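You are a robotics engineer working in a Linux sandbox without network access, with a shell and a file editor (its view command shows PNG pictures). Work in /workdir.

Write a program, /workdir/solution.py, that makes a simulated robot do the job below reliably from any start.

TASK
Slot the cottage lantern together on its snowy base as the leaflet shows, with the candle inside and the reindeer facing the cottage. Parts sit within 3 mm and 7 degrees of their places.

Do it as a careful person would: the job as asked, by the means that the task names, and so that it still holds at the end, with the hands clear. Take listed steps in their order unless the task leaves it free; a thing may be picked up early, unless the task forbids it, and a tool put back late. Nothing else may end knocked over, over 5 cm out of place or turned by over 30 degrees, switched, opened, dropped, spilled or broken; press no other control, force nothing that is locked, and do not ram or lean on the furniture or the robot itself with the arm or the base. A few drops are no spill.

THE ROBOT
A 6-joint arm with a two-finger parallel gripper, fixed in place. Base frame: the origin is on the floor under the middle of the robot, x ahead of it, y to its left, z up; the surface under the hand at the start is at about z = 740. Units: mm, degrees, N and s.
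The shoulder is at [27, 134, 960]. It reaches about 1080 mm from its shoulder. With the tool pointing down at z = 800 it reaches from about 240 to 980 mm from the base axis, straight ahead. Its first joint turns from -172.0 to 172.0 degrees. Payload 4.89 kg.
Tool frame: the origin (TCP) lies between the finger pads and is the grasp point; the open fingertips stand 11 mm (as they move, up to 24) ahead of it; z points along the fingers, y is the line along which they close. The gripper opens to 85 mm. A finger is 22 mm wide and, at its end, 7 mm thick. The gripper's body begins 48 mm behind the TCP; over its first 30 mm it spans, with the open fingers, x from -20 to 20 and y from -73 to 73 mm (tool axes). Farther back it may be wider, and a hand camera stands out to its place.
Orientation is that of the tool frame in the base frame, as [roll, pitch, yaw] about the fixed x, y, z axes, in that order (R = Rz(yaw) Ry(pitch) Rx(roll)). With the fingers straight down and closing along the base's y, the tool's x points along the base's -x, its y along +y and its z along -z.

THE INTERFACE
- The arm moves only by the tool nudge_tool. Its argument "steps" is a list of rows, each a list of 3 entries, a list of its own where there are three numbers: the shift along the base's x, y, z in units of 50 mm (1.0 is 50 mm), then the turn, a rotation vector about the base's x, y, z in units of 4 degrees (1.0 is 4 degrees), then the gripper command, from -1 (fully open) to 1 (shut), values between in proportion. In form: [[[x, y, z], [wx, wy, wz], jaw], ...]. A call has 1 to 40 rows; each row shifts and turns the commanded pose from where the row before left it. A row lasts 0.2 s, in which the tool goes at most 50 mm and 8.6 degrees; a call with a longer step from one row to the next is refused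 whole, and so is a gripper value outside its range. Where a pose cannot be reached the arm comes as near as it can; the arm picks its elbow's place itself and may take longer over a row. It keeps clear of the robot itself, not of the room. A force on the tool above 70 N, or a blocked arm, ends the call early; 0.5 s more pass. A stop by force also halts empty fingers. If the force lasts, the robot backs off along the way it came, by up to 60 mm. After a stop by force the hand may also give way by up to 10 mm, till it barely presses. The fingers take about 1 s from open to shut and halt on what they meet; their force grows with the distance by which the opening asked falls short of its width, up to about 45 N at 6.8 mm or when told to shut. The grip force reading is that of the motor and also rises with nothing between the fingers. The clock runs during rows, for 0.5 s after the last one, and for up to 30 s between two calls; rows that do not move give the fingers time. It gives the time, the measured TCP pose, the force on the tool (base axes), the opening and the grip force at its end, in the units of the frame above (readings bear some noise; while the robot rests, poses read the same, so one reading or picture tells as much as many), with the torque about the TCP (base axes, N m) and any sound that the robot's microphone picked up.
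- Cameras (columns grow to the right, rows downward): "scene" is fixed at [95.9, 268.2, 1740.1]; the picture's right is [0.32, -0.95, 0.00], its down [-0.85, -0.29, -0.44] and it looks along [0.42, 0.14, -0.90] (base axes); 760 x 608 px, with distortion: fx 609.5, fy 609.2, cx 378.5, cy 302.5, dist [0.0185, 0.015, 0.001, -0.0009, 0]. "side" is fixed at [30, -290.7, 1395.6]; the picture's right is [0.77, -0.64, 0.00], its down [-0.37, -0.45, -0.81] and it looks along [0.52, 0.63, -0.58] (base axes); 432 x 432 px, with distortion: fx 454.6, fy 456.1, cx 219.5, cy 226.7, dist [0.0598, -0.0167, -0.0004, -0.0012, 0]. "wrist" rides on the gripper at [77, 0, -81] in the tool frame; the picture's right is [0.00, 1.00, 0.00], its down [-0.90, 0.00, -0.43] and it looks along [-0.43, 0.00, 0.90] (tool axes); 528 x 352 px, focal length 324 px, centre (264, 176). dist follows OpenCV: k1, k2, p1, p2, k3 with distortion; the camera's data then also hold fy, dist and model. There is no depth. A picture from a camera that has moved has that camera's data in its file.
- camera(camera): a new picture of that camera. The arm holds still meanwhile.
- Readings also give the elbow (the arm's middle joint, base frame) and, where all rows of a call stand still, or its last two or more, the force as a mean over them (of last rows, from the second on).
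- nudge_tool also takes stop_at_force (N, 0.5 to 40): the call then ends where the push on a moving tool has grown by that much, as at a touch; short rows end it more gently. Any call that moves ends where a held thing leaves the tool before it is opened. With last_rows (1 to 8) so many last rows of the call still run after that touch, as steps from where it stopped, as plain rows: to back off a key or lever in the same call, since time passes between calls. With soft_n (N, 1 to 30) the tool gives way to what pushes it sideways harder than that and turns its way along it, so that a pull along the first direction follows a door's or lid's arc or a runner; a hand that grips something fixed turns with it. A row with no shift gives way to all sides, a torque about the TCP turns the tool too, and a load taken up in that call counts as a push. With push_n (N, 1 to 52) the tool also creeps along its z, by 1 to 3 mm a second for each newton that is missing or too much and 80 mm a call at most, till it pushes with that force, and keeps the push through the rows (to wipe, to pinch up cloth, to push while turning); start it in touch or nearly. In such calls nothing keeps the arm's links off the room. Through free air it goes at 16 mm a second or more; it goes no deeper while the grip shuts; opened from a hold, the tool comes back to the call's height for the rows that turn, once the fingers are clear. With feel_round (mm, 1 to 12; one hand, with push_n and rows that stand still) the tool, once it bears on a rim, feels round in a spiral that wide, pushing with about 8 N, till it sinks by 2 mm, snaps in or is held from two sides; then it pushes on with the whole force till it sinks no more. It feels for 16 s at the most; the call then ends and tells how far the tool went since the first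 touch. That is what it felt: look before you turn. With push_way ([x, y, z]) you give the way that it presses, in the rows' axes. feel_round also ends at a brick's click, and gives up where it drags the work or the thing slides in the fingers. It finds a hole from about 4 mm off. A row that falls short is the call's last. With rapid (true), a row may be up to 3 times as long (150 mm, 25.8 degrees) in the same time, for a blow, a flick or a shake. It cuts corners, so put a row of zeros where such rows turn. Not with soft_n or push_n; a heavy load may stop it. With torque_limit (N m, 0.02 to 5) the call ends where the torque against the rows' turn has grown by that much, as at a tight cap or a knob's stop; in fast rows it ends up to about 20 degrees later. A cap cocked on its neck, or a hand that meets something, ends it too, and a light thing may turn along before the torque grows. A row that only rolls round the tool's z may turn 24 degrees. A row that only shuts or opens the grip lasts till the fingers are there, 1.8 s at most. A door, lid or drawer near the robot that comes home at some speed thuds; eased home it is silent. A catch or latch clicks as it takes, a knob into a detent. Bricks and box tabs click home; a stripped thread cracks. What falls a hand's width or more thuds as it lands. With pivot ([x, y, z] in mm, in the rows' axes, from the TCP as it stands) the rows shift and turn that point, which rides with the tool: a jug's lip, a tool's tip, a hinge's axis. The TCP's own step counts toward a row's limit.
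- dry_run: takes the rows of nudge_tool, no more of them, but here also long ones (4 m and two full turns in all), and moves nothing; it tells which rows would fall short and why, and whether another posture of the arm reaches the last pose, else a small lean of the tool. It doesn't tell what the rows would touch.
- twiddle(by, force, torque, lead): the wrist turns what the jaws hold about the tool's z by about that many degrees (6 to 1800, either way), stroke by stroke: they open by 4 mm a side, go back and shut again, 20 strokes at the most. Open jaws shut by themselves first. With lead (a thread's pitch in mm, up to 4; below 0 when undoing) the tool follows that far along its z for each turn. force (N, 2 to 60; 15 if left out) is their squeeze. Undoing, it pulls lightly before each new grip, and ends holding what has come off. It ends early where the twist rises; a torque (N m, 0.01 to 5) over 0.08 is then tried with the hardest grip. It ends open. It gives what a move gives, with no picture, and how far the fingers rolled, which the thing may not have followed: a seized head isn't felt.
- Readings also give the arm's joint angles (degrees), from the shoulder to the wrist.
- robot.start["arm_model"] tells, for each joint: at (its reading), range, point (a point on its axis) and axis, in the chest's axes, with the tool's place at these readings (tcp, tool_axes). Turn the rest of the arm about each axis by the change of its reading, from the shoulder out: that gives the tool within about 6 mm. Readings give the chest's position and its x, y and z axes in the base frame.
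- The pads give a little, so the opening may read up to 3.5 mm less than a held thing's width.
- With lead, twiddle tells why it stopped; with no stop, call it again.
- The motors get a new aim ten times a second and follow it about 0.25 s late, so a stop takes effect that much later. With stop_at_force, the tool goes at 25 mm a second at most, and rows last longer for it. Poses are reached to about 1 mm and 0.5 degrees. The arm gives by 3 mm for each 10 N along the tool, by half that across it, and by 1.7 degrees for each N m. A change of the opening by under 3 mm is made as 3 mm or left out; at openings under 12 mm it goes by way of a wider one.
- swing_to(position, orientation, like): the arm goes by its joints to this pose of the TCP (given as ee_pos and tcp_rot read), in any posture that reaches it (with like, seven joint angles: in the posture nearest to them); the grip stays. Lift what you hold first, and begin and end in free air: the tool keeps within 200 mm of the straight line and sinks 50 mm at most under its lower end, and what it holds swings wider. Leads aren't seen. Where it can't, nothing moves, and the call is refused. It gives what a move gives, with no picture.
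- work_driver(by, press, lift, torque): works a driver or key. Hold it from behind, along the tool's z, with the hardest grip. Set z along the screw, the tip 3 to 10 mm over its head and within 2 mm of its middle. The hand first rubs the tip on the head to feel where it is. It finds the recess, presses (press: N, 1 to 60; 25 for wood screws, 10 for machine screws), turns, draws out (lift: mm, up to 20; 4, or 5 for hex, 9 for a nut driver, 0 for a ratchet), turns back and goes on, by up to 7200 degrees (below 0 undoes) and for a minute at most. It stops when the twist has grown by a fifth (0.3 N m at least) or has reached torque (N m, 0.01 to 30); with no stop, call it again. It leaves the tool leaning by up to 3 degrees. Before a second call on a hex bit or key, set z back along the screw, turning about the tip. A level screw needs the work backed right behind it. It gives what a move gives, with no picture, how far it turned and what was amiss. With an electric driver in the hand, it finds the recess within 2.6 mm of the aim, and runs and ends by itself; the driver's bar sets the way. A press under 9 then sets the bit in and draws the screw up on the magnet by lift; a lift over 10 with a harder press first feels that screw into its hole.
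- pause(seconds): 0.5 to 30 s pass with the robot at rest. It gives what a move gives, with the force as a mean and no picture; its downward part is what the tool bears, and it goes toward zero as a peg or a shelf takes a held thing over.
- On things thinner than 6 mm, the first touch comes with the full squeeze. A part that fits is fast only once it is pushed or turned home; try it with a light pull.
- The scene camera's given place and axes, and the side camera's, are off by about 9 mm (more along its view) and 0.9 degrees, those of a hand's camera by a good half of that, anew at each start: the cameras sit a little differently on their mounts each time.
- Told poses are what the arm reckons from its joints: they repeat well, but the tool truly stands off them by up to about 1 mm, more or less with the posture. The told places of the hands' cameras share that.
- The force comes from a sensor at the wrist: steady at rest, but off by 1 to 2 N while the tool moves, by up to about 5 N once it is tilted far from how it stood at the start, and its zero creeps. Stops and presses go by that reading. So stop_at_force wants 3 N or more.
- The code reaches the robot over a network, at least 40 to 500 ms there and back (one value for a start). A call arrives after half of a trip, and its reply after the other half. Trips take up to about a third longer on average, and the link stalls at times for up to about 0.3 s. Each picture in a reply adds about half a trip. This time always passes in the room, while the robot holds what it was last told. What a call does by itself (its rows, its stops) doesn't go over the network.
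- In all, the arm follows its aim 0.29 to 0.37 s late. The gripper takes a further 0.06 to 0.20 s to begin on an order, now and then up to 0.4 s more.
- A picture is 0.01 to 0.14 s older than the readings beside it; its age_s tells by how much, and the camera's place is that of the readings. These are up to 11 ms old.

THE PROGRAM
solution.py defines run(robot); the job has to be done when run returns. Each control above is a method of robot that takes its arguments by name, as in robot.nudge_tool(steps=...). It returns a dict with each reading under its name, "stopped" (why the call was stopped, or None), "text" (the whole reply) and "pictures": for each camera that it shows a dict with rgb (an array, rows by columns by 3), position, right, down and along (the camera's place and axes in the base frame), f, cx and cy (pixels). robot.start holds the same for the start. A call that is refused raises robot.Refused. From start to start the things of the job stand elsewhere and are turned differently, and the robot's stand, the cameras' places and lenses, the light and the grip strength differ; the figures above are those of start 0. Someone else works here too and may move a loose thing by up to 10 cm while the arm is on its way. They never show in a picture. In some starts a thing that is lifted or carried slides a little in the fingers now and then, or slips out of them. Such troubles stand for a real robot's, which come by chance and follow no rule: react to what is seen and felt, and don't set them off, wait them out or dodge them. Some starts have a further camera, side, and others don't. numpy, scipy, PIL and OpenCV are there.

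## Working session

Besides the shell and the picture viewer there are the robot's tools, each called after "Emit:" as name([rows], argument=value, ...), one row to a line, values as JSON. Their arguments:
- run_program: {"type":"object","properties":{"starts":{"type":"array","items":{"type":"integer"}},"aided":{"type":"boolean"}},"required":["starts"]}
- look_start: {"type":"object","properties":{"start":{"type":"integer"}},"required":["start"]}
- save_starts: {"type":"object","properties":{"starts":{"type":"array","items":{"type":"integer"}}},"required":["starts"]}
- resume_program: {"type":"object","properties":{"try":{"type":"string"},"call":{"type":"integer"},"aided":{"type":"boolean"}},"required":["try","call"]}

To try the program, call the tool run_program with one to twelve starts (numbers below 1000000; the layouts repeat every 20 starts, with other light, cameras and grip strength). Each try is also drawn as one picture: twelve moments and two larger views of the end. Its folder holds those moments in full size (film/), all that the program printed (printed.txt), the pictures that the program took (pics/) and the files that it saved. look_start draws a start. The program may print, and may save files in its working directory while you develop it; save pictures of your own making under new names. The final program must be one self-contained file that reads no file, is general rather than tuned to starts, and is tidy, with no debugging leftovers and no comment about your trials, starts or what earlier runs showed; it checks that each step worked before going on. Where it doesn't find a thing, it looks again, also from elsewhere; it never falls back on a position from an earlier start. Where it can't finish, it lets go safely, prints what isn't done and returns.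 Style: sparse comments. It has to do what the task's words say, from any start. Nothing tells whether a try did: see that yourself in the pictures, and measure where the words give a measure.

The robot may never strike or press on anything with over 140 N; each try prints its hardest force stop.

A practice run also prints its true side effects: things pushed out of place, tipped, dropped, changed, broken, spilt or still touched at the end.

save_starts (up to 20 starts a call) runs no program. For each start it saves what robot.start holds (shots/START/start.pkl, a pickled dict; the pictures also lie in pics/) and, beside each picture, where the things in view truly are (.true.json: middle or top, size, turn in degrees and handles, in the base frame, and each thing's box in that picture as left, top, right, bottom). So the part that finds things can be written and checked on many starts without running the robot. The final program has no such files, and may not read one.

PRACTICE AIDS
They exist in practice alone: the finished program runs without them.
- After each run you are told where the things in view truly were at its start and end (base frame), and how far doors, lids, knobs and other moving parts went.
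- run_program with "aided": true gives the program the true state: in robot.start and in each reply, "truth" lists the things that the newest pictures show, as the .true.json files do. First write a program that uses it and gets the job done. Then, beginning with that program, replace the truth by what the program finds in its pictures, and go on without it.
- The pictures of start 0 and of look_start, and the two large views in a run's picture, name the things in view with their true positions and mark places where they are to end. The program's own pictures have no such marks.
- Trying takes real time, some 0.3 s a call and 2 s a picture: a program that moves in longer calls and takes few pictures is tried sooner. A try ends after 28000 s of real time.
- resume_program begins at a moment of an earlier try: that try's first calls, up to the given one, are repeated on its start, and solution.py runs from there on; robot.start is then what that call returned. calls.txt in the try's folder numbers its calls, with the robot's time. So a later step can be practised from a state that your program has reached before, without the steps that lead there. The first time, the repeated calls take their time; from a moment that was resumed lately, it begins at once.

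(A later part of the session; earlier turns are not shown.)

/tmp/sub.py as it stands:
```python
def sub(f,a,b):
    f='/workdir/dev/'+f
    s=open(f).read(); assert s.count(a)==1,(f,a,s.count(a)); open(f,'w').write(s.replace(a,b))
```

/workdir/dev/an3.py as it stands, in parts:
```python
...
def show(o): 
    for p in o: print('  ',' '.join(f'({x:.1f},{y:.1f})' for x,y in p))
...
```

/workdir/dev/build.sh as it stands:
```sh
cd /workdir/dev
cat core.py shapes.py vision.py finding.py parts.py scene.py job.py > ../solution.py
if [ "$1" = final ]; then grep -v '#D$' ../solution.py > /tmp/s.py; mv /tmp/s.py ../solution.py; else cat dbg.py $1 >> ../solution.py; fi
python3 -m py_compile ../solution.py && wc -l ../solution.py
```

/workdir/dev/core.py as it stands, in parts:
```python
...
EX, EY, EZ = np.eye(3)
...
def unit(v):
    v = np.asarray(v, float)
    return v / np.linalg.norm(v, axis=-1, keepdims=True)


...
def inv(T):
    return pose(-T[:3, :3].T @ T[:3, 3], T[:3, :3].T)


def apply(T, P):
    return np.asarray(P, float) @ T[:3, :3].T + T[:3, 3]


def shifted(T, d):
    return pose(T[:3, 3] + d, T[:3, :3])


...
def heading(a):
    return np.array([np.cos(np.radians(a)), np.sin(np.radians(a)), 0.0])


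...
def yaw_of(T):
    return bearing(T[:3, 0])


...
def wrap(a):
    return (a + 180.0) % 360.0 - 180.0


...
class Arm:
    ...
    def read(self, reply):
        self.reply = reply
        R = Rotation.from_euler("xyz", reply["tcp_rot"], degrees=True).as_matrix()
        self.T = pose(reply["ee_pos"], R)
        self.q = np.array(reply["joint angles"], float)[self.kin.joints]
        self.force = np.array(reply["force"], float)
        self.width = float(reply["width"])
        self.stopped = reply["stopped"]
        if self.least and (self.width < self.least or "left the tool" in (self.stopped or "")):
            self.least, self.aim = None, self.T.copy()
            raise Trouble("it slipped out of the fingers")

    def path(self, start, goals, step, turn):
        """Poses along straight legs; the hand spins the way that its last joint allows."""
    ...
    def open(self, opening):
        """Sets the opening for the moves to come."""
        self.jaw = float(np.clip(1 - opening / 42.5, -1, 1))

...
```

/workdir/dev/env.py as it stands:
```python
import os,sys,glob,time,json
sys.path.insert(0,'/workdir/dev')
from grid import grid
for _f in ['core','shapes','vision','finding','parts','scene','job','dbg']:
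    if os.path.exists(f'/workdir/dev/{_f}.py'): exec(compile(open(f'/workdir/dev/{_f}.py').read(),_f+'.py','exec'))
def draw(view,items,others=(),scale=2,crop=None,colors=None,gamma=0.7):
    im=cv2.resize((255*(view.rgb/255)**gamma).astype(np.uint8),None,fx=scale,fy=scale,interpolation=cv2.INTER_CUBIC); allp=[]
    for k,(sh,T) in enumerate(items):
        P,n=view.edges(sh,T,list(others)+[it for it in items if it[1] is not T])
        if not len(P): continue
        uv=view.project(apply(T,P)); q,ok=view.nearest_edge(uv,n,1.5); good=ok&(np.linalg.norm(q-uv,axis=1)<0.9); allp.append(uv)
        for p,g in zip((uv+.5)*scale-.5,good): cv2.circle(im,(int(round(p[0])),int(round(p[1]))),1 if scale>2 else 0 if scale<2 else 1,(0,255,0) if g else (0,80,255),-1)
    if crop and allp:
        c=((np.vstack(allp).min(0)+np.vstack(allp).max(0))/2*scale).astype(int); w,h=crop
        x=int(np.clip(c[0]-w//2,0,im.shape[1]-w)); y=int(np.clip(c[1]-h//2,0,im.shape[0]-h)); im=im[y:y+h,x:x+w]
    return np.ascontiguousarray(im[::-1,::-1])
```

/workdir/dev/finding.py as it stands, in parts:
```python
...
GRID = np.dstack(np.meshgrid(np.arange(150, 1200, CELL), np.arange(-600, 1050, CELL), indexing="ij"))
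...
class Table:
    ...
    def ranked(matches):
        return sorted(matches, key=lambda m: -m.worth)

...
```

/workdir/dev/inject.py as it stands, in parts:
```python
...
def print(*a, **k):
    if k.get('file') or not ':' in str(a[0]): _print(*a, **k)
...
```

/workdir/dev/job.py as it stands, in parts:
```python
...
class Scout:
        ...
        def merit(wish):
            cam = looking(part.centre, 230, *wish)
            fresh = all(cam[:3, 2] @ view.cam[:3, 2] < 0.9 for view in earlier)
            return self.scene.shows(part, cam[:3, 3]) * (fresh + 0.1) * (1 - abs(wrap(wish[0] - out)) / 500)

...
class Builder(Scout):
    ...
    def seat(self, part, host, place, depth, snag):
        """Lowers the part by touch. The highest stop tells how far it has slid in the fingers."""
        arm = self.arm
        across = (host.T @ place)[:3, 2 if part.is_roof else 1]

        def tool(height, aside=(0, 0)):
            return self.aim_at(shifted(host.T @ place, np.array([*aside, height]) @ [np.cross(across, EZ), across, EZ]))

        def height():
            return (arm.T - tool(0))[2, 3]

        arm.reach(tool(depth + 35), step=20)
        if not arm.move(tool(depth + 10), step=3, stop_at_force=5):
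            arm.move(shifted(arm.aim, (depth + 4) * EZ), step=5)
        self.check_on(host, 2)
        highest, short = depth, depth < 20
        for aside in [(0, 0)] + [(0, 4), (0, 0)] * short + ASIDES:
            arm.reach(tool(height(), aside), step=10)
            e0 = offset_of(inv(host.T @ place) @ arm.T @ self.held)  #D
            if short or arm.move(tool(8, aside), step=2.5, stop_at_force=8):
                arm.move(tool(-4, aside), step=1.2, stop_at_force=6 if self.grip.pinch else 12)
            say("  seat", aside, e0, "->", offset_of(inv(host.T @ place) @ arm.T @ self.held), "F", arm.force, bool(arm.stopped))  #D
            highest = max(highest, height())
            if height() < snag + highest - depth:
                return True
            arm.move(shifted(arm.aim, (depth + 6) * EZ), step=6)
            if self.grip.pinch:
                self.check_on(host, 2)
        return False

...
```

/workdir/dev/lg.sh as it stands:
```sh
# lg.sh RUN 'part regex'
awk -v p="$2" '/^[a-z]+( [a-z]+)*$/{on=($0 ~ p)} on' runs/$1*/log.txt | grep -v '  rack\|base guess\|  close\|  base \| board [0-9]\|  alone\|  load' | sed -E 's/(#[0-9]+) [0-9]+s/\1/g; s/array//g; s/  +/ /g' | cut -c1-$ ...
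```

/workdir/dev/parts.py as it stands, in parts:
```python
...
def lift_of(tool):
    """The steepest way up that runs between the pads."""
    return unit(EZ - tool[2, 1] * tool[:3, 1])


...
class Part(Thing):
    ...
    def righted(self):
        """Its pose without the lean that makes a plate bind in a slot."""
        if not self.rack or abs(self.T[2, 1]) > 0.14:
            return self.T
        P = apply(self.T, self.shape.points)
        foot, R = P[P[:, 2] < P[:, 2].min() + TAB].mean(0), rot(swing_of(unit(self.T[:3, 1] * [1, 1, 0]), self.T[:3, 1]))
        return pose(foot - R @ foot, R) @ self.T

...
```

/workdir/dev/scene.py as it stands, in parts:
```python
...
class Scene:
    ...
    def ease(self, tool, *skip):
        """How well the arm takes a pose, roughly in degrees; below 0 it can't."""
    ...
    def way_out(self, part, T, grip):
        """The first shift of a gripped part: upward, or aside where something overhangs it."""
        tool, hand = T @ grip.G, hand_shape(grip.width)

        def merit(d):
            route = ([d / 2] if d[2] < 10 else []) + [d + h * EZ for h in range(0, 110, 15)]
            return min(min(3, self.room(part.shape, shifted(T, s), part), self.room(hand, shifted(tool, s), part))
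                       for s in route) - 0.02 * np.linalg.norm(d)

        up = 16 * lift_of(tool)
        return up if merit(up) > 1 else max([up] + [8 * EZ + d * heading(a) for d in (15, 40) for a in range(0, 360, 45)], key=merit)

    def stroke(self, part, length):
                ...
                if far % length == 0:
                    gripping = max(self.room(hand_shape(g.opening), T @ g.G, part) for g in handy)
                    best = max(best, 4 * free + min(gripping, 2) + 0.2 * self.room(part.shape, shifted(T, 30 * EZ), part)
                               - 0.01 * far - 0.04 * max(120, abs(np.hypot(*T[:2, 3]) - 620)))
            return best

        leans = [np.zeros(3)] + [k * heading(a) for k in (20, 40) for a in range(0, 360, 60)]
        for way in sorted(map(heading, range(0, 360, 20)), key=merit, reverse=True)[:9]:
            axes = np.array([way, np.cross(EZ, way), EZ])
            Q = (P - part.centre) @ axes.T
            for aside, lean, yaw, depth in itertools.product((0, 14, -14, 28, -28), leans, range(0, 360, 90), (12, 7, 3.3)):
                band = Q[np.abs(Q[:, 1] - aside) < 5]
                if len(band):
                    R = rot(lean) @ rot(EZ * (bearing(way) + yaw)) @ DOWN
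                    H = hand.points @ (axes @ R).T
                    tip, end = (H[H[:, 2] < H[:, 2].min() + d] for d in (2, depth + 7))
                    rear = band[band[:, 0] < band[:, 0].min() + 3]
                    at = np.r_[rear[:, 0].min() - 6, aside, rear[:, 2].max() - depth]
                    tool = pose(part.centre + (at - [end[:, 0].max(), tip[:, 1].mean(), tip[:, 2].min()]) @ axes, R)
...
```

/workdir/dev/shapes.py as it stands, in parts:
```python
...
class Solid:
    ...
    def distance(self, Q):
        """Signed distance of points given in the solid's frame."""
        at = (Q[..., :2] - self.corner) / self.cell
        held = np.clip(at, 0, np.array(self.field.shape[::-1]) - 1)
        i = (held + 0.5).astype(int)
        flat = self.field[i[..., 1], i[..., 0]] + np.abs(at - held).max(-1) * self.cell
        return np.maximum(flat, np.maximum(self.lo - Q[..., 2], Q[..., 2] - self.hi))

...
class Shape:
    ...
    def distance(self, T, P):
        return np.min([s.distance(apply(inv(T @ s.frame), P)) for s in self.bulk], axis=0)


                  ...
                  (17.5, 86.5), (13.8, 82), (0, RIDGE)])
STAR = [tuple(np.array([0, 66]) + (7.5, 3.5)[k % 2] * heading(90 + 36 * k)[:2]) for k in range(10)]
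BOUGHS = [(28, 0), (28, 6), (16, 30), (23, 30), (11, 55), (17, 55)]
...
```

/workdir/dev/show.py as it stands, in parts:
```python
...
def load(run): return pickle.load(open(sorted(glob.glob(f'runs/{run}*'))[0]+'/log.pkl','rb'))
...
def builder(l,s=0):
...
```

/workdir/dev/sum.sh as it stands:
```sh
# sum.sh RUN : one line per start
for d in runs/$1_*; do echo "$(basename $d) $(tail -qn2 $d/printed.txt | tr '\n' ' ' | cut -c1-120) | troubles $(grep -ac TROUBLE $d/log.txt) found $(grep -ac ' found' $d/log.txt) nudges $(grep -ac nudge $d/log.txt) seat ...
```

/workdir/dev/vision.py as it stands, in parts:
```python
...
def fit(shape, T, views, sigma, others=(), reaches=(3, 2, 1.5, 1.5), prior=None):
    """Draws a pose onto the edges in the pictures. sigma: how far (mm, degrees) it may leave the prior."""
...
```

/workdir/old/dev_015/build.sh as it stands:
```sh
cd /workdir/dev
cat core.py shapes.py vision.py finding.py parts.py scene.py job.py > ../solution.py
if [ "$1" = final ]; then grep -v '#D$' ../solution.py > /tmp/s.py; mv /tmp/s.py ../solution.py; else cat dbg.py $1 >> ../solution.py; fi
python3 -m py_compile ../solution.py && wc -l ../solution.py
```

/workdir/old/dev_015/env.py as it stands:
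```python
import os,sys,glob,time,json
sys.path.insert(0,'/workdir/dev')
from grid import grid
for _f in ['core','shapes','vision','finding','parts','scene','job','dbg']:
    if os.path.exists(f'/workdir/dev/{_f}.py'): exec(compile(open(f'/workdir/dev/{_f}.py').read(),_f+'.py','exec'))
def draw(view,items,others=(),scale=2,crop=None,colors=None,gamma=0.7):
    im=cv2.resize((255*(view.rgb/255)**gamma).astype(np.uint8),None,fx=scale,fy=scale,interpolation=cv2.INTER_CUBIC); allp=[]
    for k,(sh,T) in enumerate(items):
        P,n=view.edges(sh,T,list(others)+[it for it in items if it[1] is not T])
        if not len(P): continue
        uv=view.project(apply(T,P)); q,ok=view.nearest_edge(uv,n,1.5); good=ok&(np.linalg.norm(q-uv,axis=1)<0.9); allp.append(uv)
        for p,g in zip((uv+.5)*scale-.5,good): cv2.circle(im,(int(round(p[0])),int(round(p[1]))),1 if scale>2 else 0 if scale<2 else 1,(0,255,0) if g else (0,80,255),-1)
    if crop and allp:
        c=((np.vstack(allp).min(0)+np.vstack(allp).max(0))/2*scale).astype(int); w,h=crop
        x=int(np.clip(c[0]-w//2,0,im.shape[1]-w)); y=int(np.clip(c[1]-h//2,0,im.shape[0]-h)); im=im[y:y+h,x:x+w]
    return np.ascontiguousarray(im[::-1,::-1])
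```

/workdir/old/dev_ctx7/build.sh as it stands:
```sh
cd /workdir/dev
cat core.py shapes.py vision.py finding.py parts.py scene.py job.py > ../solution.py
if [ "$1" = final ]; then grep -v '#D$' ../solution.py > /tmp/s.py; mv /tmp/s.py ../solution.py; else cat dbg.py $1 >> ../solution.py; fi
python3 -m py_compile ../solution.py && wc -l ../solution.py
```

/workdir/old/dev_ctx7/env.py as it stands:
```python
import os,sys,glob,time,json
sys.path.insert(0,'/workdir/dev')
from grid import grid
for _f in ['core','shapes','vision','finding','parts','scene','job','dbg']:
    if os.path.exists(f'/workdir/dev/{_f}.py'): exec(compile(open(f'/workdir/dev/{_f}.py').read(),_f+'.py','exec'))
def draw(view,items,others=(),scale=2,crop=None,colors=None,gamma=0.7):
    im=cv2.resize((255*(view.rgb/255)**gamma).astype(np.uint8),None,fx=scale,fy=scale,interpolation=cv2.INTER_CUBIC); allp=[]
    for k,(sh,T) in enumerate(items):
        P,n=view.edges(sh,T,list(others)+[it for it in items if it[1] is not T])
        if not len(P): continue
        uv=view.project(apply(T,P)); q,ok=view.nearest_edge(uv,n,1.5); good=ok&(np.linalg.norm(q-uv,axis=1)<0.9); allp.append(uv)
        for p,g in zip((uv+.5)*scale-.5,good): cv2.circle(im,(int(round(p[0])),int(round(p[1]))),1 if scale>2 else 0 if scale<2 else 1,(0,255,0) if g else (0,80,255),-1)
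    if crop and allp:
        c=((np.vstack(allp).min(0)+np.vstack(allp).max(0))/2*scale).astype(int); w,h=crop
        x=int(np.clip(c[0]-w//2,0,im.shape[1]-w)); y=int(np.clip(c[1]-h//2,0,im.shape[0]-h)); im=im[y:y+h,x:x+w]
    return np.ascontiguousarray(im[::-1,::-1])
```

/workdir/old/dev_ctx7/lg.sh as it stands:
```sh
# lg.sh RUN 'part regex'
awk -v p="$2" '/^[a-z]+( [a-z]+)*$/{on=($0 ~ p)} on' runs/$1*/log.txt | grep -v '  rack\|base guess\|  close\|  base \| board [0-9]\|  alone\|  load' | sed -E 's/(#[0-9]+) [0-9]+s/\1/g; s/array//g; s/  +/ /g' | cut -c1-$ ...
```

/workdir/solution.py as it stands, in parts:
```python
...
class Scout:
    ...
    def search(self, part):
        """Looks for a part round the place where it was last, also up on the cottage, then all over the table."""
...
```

```bash
cd /workdir; bash dev/sum.sh 028; bash dev/lg.sh 028_start6 'right wall' 130 | grep -av "spot\|pinch\| out \|sight\| grip [0-9.]* force" | head -60
```

```text
028_start10 placed 12 clock 1599  | troubles 6 found 10 nudges 0 seats 18
028_start17 placed 12 clock 1976  | troubles 10 found 14 nudges 2 seats 17
028_start2 FAILED candle placed 11 clock 3067  | troubles 14 found 30 nudges 3 seats 32
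028_start6 FAILED dormer roof placed 4 clock 3084  | troubles 14 found 16 nudges 0 seats 58
028_start7 placed 12 clock 1860  | troubles 11 found 13 nudges 0 seats 18
right wall
 near [ 0.4 -0.3 0.5 0.2 -0.1 -0.2] tilt 0 grip 4 False [ 0. 0. 54.4]
INJECT right wall 23 30
 found right wall [633.3 327.3 754.3 -15.1 -14.6 -88.6] 19 ('err', ([ 0.4, 0.9, -0. ]), 19)
 near [ 0.1 -0.3 0.2 -0. -0. -0.1] tilt 19 grip 4 False [ 0. 0. 54.4]
 seat (0, 0) [-1.2 0.2 69.1 0.1 0.3 0.4] -> [-1.2 0.3 52.7 0.2 0.7 0.4] F [ 0.1 -0.6 0.6] True
 seat (0, 0.8) [ -1. 1. 117.4 0.3 0.2 0.4] -> [-0.3 0.8 53. 0.3 0.3 0.5] F [-0.2 -0.3 0.9] True
 seat (0, -0.8) [ -0.2 -0.2 117.5 0.3 0.2 0.4] -> [-1. -0.2 52.6 0.3 0.6 0.5] F [-0.3 -0.6 0.4] True
 seat (1.5, 0) [ 1.3 0.1 117.7 0.1 0. 0.1] -> [ 0.2 -0.2 52.7 0.1 0.5 0.2] F [ 0.4 -0.6 0.3] True
 seat (-1.5, 0) [ -2.2 0. 117.6 0.1 0.4 0.2] -> [-2.9 0.1 52.4 0.1 0.5 0.2] F [ 0. -0.4 0.6] True
 seat (0, 1.6) [ -0.6 1.9 117.1 0.3 0.1 0.2] -> [-1.1 2. 87.8 0.2 0.4 0.2] F [ 0.5 -0.3 -0.4] True
 seat (0, -1.6) [ -1.3 -1.5 152.2 0.2 0.4 0.2] -> [-1.2 -0.9 51.8 -0. 0.2 0.3] F [ 0.2 -0.3 0.1] True
 found right wall [624.3 250.6 780.5 21.6 -22.3 87.8] 28 ('err', ([1. , 0.8, 0.4]), 28)
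 near [-0. -0. 0.2 -0.3 0.1 -0.3] tilt 13 grip 4 False [ 3.2 0. 47. ]
#103 rest 1 True (([676.8, 537.1, 743.9, 0.1, -0. , -86.5]), 15)
 seat (0, 0) [ 0.3 -0.5 20.5 -0.3 0.1 -0.2] -> [ 0.6 0.3 11.3 -0.3 0.1 -0.2] F [ 1.4 -0.1 1.1] True
 seat (0, 4) [ 0.3 3.9 27.7 -0.3 0.1 -0.2] -> [ 0.3 4.4 11.3 -0.2 0.4 -0.1] F [ 0.6 -0.3 1.1] True
 seat (0, 0) [-0.3 0.5 28. 0.4 0.1 -0.1] -> [-0.3 1.3 11.5 0.4 0.1 -0.1] F [ 1. -0.2 1.3] True
 seat (0, 0.8) [-0.3 0.8 28. 0.3 0.1 -0.1] -> [-0.6 2. 11.5 0.4 0.1 -0.1] F [ 0.9 -0.3 1.5] True
 seat (0, -0.8) [-0.7 -0.5 28.2 0.4 0.1 -0.1] -> [-0.5 -0.2 -0.6 0.3 0.5 0. ] F [-0.6 -1.2 8.1] False
 near [ 0.2 -0.7 0.2 -0.5 0. 0.2] tilt 0 grip 4 False [ 0. 0. 54.4]
TROUBLE right wall it didn't go in
#109 rest 4 True (([676.5, 537. , 744.2, 0.1, -0. , -86.8]), 0)
 seat (0, 0) [-0.8 0.2 21. -0.1 0.2 0.1] -> [-0.9 0.1 11.5 -0. 0.4 0.2] F [ 0.2 -1. 0.9] True
 seat (0, 4) [-0.4 3.9 28.4 0.2 -0.1 0.2] -> [-0.7 4.6 12.1 0.2 -0. 0.3] F [ 0.1 -0.6 0.5] True
 seat (0, 0) [-0. -0.4 28.6 0.2 -0.1 0.2] -> [-1.2 -0.3 11.6 0.1 0.5 0.4] F [ 0.1 -1.1 0.3] True
 seat (0, 0.8) [-0.9 0.9 28.6 0.3 0.1 0.4] -> [-0.8 1.5 11.9 0.3 -0. 0.4] F [-0.2 -0.2 0.7] True
 seat (0, -0.8) [-0.1 -0.7 28.4 -0.2 -0.1 -0.1] -> [ 0.2 -0.7 11.9 -0.2 -0.1 -0.1] F [ 0.2 -0.9 0.8] True
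 seat (1.5, 0) [ 2. -0.2 28.7 -0.2 -0.1 -0.1] -> [ 1.8 0.1 10.9 -0.3 -0.2 -0.1] F [ 0. -0.8 0.4] True
 seat (-1.5, 0) [-1.3 -0.3 28.6 -0.3 -0.2 -0.1] -> [-1.4 0.1 12. -0.2 0.2 -0. ] F [ 0.4 -0.6 0.3] True
 seat (0, 1.6) [ 0.1 1.2 28.4 -0.2 0.1 -0. ] -> [ 0.4 2. 11.9 -0.2 0.1 -0. ] F [ 0. -0.9 1.4] True
 seat (0, -1.6) [ 0.5 -1.4 28.8 -0.1 0.1 -0. ] -> [ 0.6 -1.3 12.1 -0.2 0.1 -0. ] F [0.1 0.1 1.6] True
 seat (1.5, 0.8) [ 1.2 0.4 28.9 -0.1 0.1 -0. ] -> [ 1.3 0.5 11.9 -0. 0.3 0.2] F [-0.1 -0.2 0.6] True
 seat (-1.5, -0.8) [-2. -1.3 28.5 0.2 -0.2 -0.3] -> [-2. -1.2 11.6 0.1 0.4 -0.2] F [-0.3 -0.8 0.7] True
 seat (3, 0) [ 2.3 0.5 28.6 0.2 -0.1 -0.2] -> [ 2.2 -0.1 10.4 0.2 -0.1 -0.2] F [ 0.3 -0.9 0.1] True
 seat (-3, 0) [-3.1 -0.1 28. 0.2 -0.3 -0.2] -> [-3.1 0.2 12.4 0.2 0.2 -0. ] F [ 0.1 -0.3 0.8] True
 rest 8 True False
 rest 96 False False
 rest 180 False (([870. , 12. , 740.9, 0. , 0. , 0. ]), 0)
#112 down [-0.8 -0.2 0.2 0.1 0.4 -0.2] [0. 0. 0.5] True
 near [-0.2 0.2 0.3 -0.1 0.1 -0.1] tilt 0 grip 4 False [ 0. 0. 54.4]
 seat (0, 0) [ -0.1 -0.2 141.6 -0. -0.1 -0.2] -> [-0.6 -0.1 77.3 -0.1 -0.1 -0.2] F [-0.1 0. 0.2] True
 seat (0, 0.8) [ -0.9 0.7 142.6 -0. -0.1 -0.2] -> [-0.4 0.5 77.4 -0.1 -0.3 -0.2] F [ 0. -0.2 0.3] True
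 seat (0, -0.8) [ 0.2 -0.8 142.1 -0. -0.3 -0.2] -> [ 0.2 -1.4 40.7 -0. -0.3 -0.2] F [ 0.4 -0.3 1.4] True
TROUBLE right wall it wasn't found
TROUBLE right wall it wasn't found
TROUBLE right wall it wasn't found
FAILED right wall
```

```bash
cd /workdir; python3 - <<'E'
exec(open('/workdir/dev/show.py').read())
L=load('028_start6')
print([(i,l['tag']) for i,l in enumerate(L) if 88<=i<=122 and l['tag'] not in('take_stock',)])
E
grep -a " base " runs/028_start6/log.txt | sed -E 's/ [0-9]+s / /g; s/  +/ /g' | awk -F'#' '{n=$NF+0} n>=84 && n<=112' | cut -c1-90; grep -a " base 0\| base 1" runs/028_start6/log.txt | wc -l
```

```text
[(88, 'search'), (89, 'search'), (90, 'sight'), (91, 'sight'), (92, 'pick'), (93, 'check_on'), (94, 'check_on'), (95, 'sight'), (96, 'sight'), (97, 'search'), (98, 'search'), (99, 'search'), (100, 'sight'), (101, 'sight'), (102, 'pick'), (103, 'set_down'), (104, 'check_on'), (105, 'check_on'), (106, 'sight'), (107, 'pick'), (108, 'check_on'), (109, 'set_down'), (110, 'check_on'), (111, 'check_on'), (112, 'set_down'), (113, 'survey'), (114, 'survey'), (115, 'survey'), (116, 'survey'), (117, 'survey'), (118, 'survey'), (119, 'survey'), (120, 'find_base'), (121, 'sight'), (122, 'pick')]
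#84 base 0.88 163 [-0. 0. 0.3 -0. 0. -0. ]
#90 base 0.91 190 [ 0.5 -0. -0.2 0. -0. 0.1]
#91 base 0.89 404 [ 0.1 -0. -0.3 -0. -0. -0. ]
#93 base 0.93 235 [-0.6 0.2 0.1 0. -0. -0. ]
#94 base 0.9 197 [-0.2 0.2 -0.2 -0. -0. -0. ]
#95 base 0.89 247 [-0. -0.2 0.4 -0. -0. 0. ]
#96 base 0.92 475 [ 0.1 -0. -0.1 -0. -0. -0. ]
#100 base 0.97 223 [-0.1 -0. -0.2 -0. 0. -0. ]
#101 base 0.97 452 [ 0. -0.1 0.2 -0. -0. 0. ]
#108 base 0.14 235 [-1.4 -0.2 -0. -0. -0. -0.2]
51
```

```bash
cd /workdir; python3 dev/show.py 028_start6 "[93,94,95,102,103,108]" fit
```

```text
(no output)
```

View /workdir/v/a.jpg

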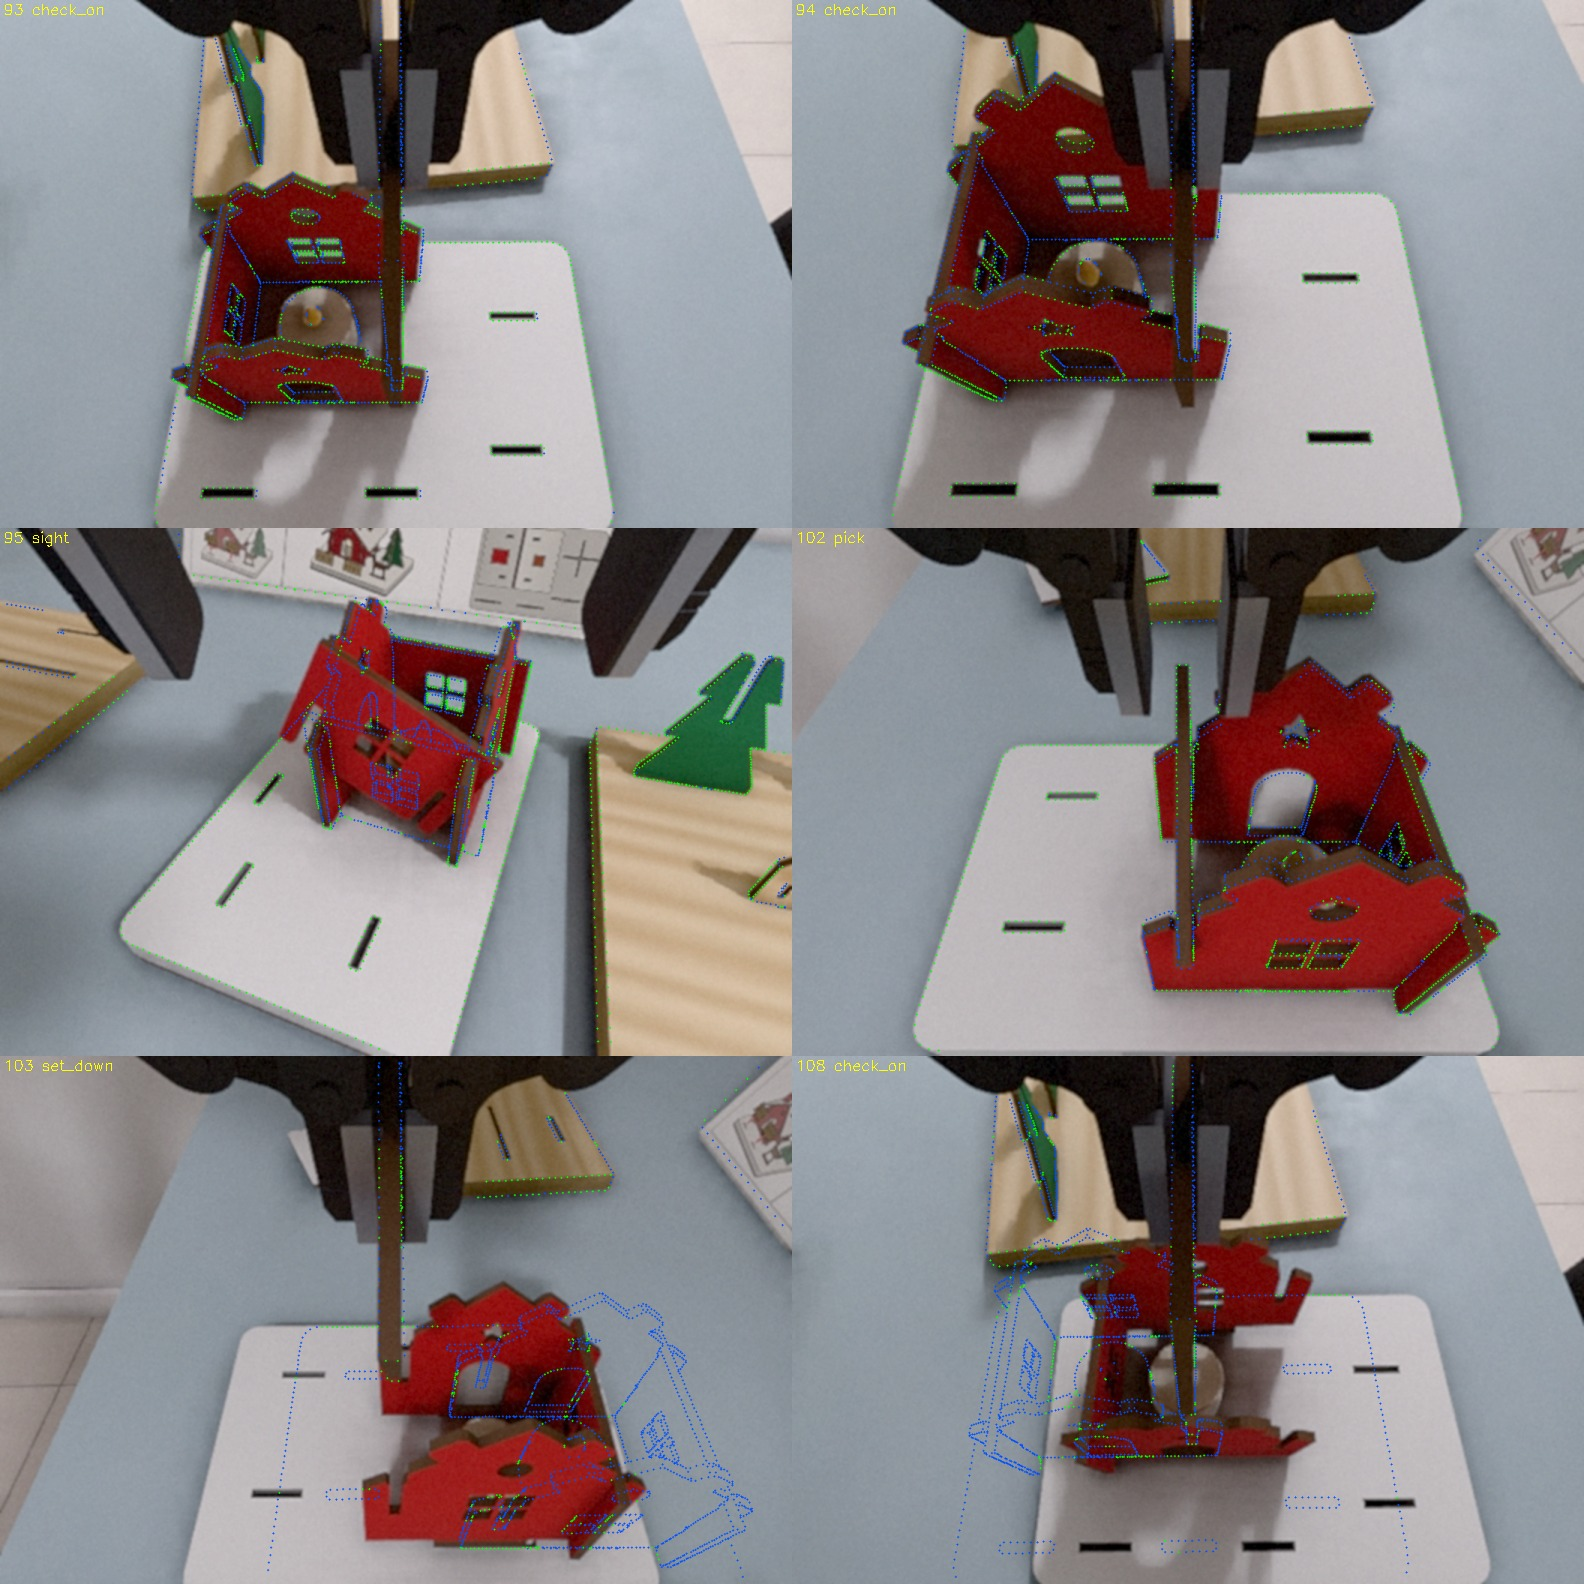

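```bash
cd /workdir; python3 - <<'E'
exec(open('/tmp/sub.py').read())
sub('job.py','''        """Lowers the part by touch. The highest stop tells how far it has slid in the fingers."""''','''        """Lowers the part by touch. The higher of the first two stops tells how far it has slid in the fingers."""''')
sub('job.py','''        highest, short = depth, depth < 20
        for aside in''','''        stops, short = [], depth < 20
        for aside in''')
sub('job.py','''            highest = max(highest, height())
            if height() < snag + highest - depth:
''','''            stops.append(height())
            if height() < snag + max(depth, *stops[:2]) - depth:
''')
sub('scene.py','''            route = ([d / 2] if d[2] < 10 else []) + [d + h * EZ for h in range(0, 110, 15)]
''','''            route = [k * d for k in np.arange(0.15, 1, 0.1) if d[2] < 10] + [d + h * EZ for h in range(0, 110, 15)]
''')
E
cat > /tmp/wo.py <<'E'
exec(open('/workdir/dev/show.py').read())
import re
for d in sorted(glob.glob('runs/02[0-8]_*')):
    if not os.path.exists(d+'/log.pkl'): continue
    txt=open(d+'/log.txt').read(); hits=[]
    for m in re.finditer(r' out \[[^\]]*\] \[([^\]]*)\]',txt):
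        v=np.array(m[1].split(),float)
        if v[2]<10 and np.hypot(*v[:2])>14: hits.append((int(re.findall(r'#(\d+) ',txt[:m.start()])[-1]),v))
    if not hits: continue
    L=pickle.load(open(d+'/log.pkl','rb'))
    for i,v in hits:
        n=[x for x in L[i+1:i+2] if x['load']]
        if not n: print(d[5:],i,v,'dropped'); continue
        j=builder(L[i],int(d.split('start')[1])%20); p=j.P[n[0]['load']]
        g=min(p.spares,key=lambda g:np.abs(g.G-n[0]['G']).max())
        print(d[5:],i,p.name,v,'->',j.scene.way_out(p,p.righted(),g))
E
OMP_NUM_THREADS=1 python3 /tmp/wo.py; for d in runs/0*; do [ -f $d/log.txt ] && ! grep -aq "INJECT\|EXP" $d/log.txt && grep -a "TROUBLE.*slipped" $d/log.txt | sed -E 's/.*TROUBLE (left |right )?//; s/ it slipped.*//' | sort -u; done | sort | uniq -c; ls -d runs/0* | wc -l
```

```text
027_start83 76 reindeer [15.  0.  8.] -> [28.3 28.3  8. ]
028_start10 71 dormer roof [ -3.5 -13.9   7.1] -> [15.  0.  8.]
028_start2 242 tabbed fir half [ 10.6 -10.6   8. ] -> [40.  0.  8.]
028_start6 102 right wall [-40.   0.   8.] -> [ 0.  0. 16.]
028_start6 244 dormer roof [15.  0.  8.] -> [ 0.6 -0.8 16. ]
      1 door gable
      2 fence
      2 pointed fir half
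      4 reindeer
      2 tabbed fir half
      3 wall
      1 window gable
103
```

```bash
cd /workdir; python3 - <<'E'
exec(open('/tmp/sub.py').read())
sub('scene.py','''            route = [k * d for k in np.arange(0.15, 1, 0.1) if d[2] < 10] + [d + h * EZ for h in range(0, 110, 15)]
''','''            route = [k * unit(d) for k in np.arange(7, np.linalg.norm(d), 3) if d[2] < 10] + [d + h * EZ for h in range(0, 110, 15)]
''')
E
OMP_NUM_THREADS=1 python3 /tmp/wo.py; bash dev/lg.sh 028_start2 'candle' 130 | grep -av "spot\|pinch\| out \|sight\| grip [0-9.]* force" | head -12; grep -a "TROUBLE\|nudge\|INJECT" runs/028_start2/log.txt | sed -E 's/(#[0-9]+ [0-9]+s )+//' | cut -c1-90 | sed -n 6,40p
```

```text
027_start83 76 reindeer [15.  0.  8.] -> [15.  0.  8.]
028_start10 71 dormer roof [ -3.5 -13.9   7.1] -> [ -3.5 -13.9   7.1]
028_start2 242 tabbed fir half [ 10.6 -10.6   8. ] -> [ 10.6 -10.6   8. ]
028_start6 102 right wall [-40.   0.   8.] -> [ 0.  0. 16.]
028_start6 244 dormer roof [15.  0.  8.] -> [15.  0.  8.]
candle
 near [ 0.3 0.2 -0.1 0.2 -0.3 -0. ] tilt 44 grip 36 False [10.9 0. 41.9]
INJECT candle 13 40
TROUBLE candle it wasn't found
 found candle [936. 108.1 757.2 -70.6 81.8 -98.4] 90 ('err', ([ 0.6, 0.2, -0.8]), 90)
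 nudge [1. 0. 0.] 40 [50.7 0.9 0.2] False
 found candle [972.7 107.2 758.3 116.8 25.8 118. ] 90 ('err', ([-0.3, -0.1, 0.3]), 90)
 nudge [0.9 0.3 0. ] 20 [33.5 13.8 0.3] False
 found candle [995. 113.3 757.7 114.9 50.9 125.9] 90 ('err', ([ 0.1, 0.2, -0.3]), 90)
 found candle [995. 113.6 757.6 -25.8 86.4 9.2] 90 ('err', ([ 0.1, 0.6, -0.4]), 90)
 found candle [995.2 113.4 757.8 49.8 88.3 79.7] 90 ('err', ([ 0.1, 0.6, -0.4]), 90)
 found candle [ 995.2 113.3 757.6 -105.9 9.2 -94. ] 90 ('err', ([ 0.2, 0.3, -0.4]), 90)
INJECT door gable 5 23
TROUBLE door gable it slipped out of the fingers
INJECT window gable 5 26
TROUBLE window gable it slipped out of the fingers
INJECT left wall 17 42
TROUBLE left wall it slipped out of the fingers
INJECT right wall 27 42
TROUBLE right wall it slipped out of the fingers
INJECT dormer roof 55 76
TROUBLE dormer roof it slipped out of the fingers
INJECT chimney roof 15 23
TROUBLE chimney roof it slipped out of the fingers
INJECT tabbed fir half 8 23
TROUBLE tabbed fir half it slipped out of the fingers
TROUBLE tabbed fir half it slipped out of the fingers
INJECT pointed fir half 24 45
TROUBLE pointed fir half it slipped out of the fingers
INJECT reindeer 7 23
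TROUBLE reindeer it slipped out of the fingers
  nudge [1. 0. 0.] 0 [50.8  0.2  0.5] False
INJECT left fence 25 31
TROUBLE left fence it slipped out of the fingers
INJECT right fence 21 28
TROUBLE right fence it slipped out of the fingers
```

```bash
cd /workdir; bash dev/build.sh final; python3 -m pyflakes solution.py 2>&1 | head; python3 - <<'E'
import ast,re,collections
s=open('/workdir/solution.py').read(); t=ast.parse(s)
words=collections.Counter(re.findall(r'[A-Za-z_]\w*',s))
names={n.name for n in ast.walk(t) if isinstance(n,(ast.FunctionDef,ast.ClassDef))}|{x.id for n in t.body if isinstance(n,ast.Assign) for g in n.targets for x in ast.walk(g) if isinstance(x,ast.Name)}
print('once:',[n for n in names if words[n]<2])
attrs=collections.Counter((n.attr,type(n.ctx).__name__) for n in ast.walk(t) if isinstance(n,ast.Attribute))
print('attr never read:',[a for a,c in attrs if c=='Store' and (a,'Load') not in attrs])
for f in ast.walk(t):
    if isinstance(f,ast.FunctionDef):
        st={n.id for n in ast.walk(f) if isinstance(n,ast.Name) and isinstance(n.ctx,ast.Store)}|{a.arg for a in f.args.args}
        ld={n.id for n in ast.walk(f) if isinstance(n,ast.Name) and isinstance(n.ctx,ast.Load)}
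        if st-ld-{'_','self'}: print(f.name,st-ld-{'_','self'})
print('max line',max(map(len,s.split('\n'))),'long',sum(len(l)>130 for l in s.split('\n')))
print([l.strip() for l in s.split('\n') if re.search(r'say\(|record\(|truth|open\(.*[\'"]|pickle|#D',l)])
E
tail -32 solution.py; grep -n "#" solution.py | grep -v "# -----" | cut -c1-140
```

```text
1705 ../solution.py
python3.13: No module named pyflakes
once: ['run']
attr never read: ['reply', 'force']
max line 136 long 8
[]
        self.arm.move(shifted(self.arm.aim, EZ * max(0, 1070 - self.arm.aim[2, 3])))
        for tries_left in (2, 1, 0):
            try:
                self.take_stock()
                break
            except Trouble:
                if not tries_left:
                    raise
        for part in self.scene.parts:
            self.install(part)
        for part in self.disturbed():
            self.install(part)

    def retire(self):
        """Puts down what is still held and takes the hand clear."""
        try:
            if self.load and self.arm.least:
                self.set_down()
        except Trouble:
            self.arm.least = None
            self.arm.grip(85)
        self.load = None
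        self.arm.move(self.raised(self.arm.aim, 60))


def run(robot):
    builder = Builder(robot)
    try:
        builder.build()
    except (Trouble, robot.Refused) as trouble:
        print("Stopped: %s. Not in place: %s." % (trouble, ", ".join(p.name for p in builder.scene.parts if not p.placed)))
    builder.retire()
371:# Plates: x along the plate, z up from the shoulder that stands on the base.
408:# Roofs: origin in the middle of the top face, x toward the scalloped eave.
414:# The candle's origin is under its foot; those of the base and the boards are in the middle of their tops.
1052:                ease = min(ease, 2)  # there may be walls beyond the table
```

```bash
cd /workdir; python3 - <<'E'
exec(open('/tmp/sub.py').read())
sub('core.py','        self.reply = reply\n','        self.reply = reply  #D\n')
sub('core.py','''        self.force = np.array(reply["force"], float)\n''','''        self.force = np.array(reply["force"], float)  #D\n''')
E
bash dev/build.sh final; awk 'length>130{print FILENAME":"FNR": "$0}' dev/{core,shapes,vision,finding,parts,scene,job}.py | grep -v '#D$'
```

```text
1703 ../solution.py
dev/finding.py:65:             if len(best) < keep and not any(np.linalg.norm((T - S)[:3, 3]) < 15 and abs(wrap(yaw_of(T) - yaw_of(S))) < 9 for S in best):
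dev/finding.py:160:             rough += ranked(fit(shape, shifted(single.T, d * ray), views, sigma, others, (7, 3)) for d in (-20, -10, 0, 10, 20))[:1]
dev/scene.py:143:             route = [k * unit(d) for k in np.arange(7, np.linalg.norm(d), 3) if d[2] < 10] + [d + h * EZ for h in range(0, 110, 15)]
dev/scene.py:148:         return up if merit(up) > 1 else max([up] + [8 * EZ + d * heading(a) for d in (15, 40) for a in range(0, 360, 45)], key=merit)
dev/scene.py:179:                     route = [k * way for k in (0, length + 6, length / 2)] + [h * EZ + k * way for h in (30, 60) for k in (0, length)]
dev/scene.py:181:                             and min(hand.distance(shifted(tool, h * EZ), P).min() for h in (0, 20, 40)) > 2 and self.ease(tool) > 0):
dev/scene.py:190:         spots += [np.r_[p, self.table] for p in GRID[::12, ::12].reshape(-1, 2) if cv2.pointPolygonTest(hull, tuple(p), False) > 0]
dev/job.py:357:             tabs = [max(apply(inv(seat) @ gable.T, [(23.6, 0, 82.9), (-23.6, 0, 82.9)]), key=lambda p: p[0]) for gable in marks[:2]]
```

```bash
cd /workdir; python3 - <<'E'
exec(open('/tmp/sub.py').read())
sub('finding.py','''            if len(best) < keep and not any(np.linalg.norm((T - S)[:3, 3]) < 15 and abs(wrap(yaw_of(T) - yaw_of(S))) < 9 for S in best):
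''','''            twins = (np.linalg.norm((T - S)[:3, 3]) < 15 and abs(wrap(yaw_of(T) - yaw_of(S))) < 9 for S in best)
            if len(best) < keep and not any(twins):
''')
sub('finding.py','''            rough += ranked(fit(shape, shifted(single.T, d * ray), views, sigma, others, (7, 3)) for d in (-20, -10, 0, 10, 20))[:1]
''','''            guesses = [shifted(single.T, d * ray) for d in (-20, -10, 0, 10, 20)]
            rough += ranked(fit(shape, T, views, sigma, others, (7, 3)) for T in guesses)[:1]
''')
sub('scene.py','''            route = [k * unit(d) for k in np.arange(7, np.linalg.norm(d), 3) if d[2] < 10] + [d + h * EZ for h in range(0, 110, 15)]
''','''            route = [k * unit(d) for k in np.arange(7, np.linalg.norm(d), 3) if d[2] < 10]
            route += [d + h * EZ for h in range(0, 110, 15)]
''')
sub('scene.py','''        up = 16 * lift_of(tool)
        return up if merit(up) > 1 else max([up] + [8 * EZ + d * heading(a) for d in (15, 40) for a in range(0, 360, 45)], key=merit)
''','''        up, asides = 16 * lift_of(tool), [8 * EZ + d * heading(a) for d in (15, 40) for a in range(0, 360, 45)]
        return up if merit(up) > 1 else max([up] + asides, key=merit)
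''')
sub('scene.py','''                    route = [k * way for k in (0, length + 6, length / 2)] + [h * EZ + k * way for h in (30, 60) for k in (0, length)]
''','')
sub('scene.py','''            axes = np.array([way, np.cross(EZ, way), EZ])
''','''            axes = np.array([way, np.cross(EZ, way), EZ])
            route = [k * way for k in (0, length + 6, length / 2)] + [h * EZ + k * way for h in (30, 60) for k in (0, length)]
''')
sub('scene.py''','''                            and min(hand.distance(shifted(tool, h * EZ), P).min() for h in (0, 20, 40)) > 2 and self.ease(tool) > 0):
''','''                            and min(hand.distance(shifted(tool, h * EZ), P).min() for h in (0, 20, 40)) > 2
                            and self.ease(tool) > 0):
''')
sub('scene.py','''        spots += [np.r_[p, self.table] for p in GRID[::12, ::12].reshape(-1, 2) if cv2.pointPolygonTest(hull, tuple(p), False) > 0]
''','''        spots += [np.r_[p, self.table] for p in GRID[::12, ::12].reshape(-1, 2)
                  if cv2.pointPolygonTest(hull, tuple(p), False) > 0]
''')
sub('job.py','''            tabs = [max(apply(inv(seat) @ gable.T, [(23.6, 0, 82.9), (-23.6, 0, 82.9)]), key=lambda p: p[0]) for gable in marks[:2]]
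''','''            tabs = [max(apply(inv(seat) @ gable.T, GABLE_TABS), key=lambda p: p[0]) for gable in marks[:2]]
''')
sub('shapes.py','''STAR = [''','''GABLE_TABS = [(23.6, 0, 82.9), (-23.6, 0, 82.9)]
STAR = [''')
E
OMP_NUM_THREADS=1 python3 /tmp/wo.py; bash dev/build.sh; cp -r dev old/dev_ctx8
```

```text
027_start83 76 reindeer [15.  0.  8.] -> [15.  0.  8.]
028_start10 71 dormer roof [ -3.5 -13.9   7.1] -> [ -3.5 -13.9   7.1]
028_start2 242 tabbed fir half [ 10.6 -10.6   8. ] -> [ 10.6 -10.6   8. ]
028_start6 102 right wall [-40.   0.   8.] -> [ 0.  0. 16.]
028_start6 244 dormer roof [15.  0.  8.] -> [15.  0.  8.]
1763 ../solution.py
```

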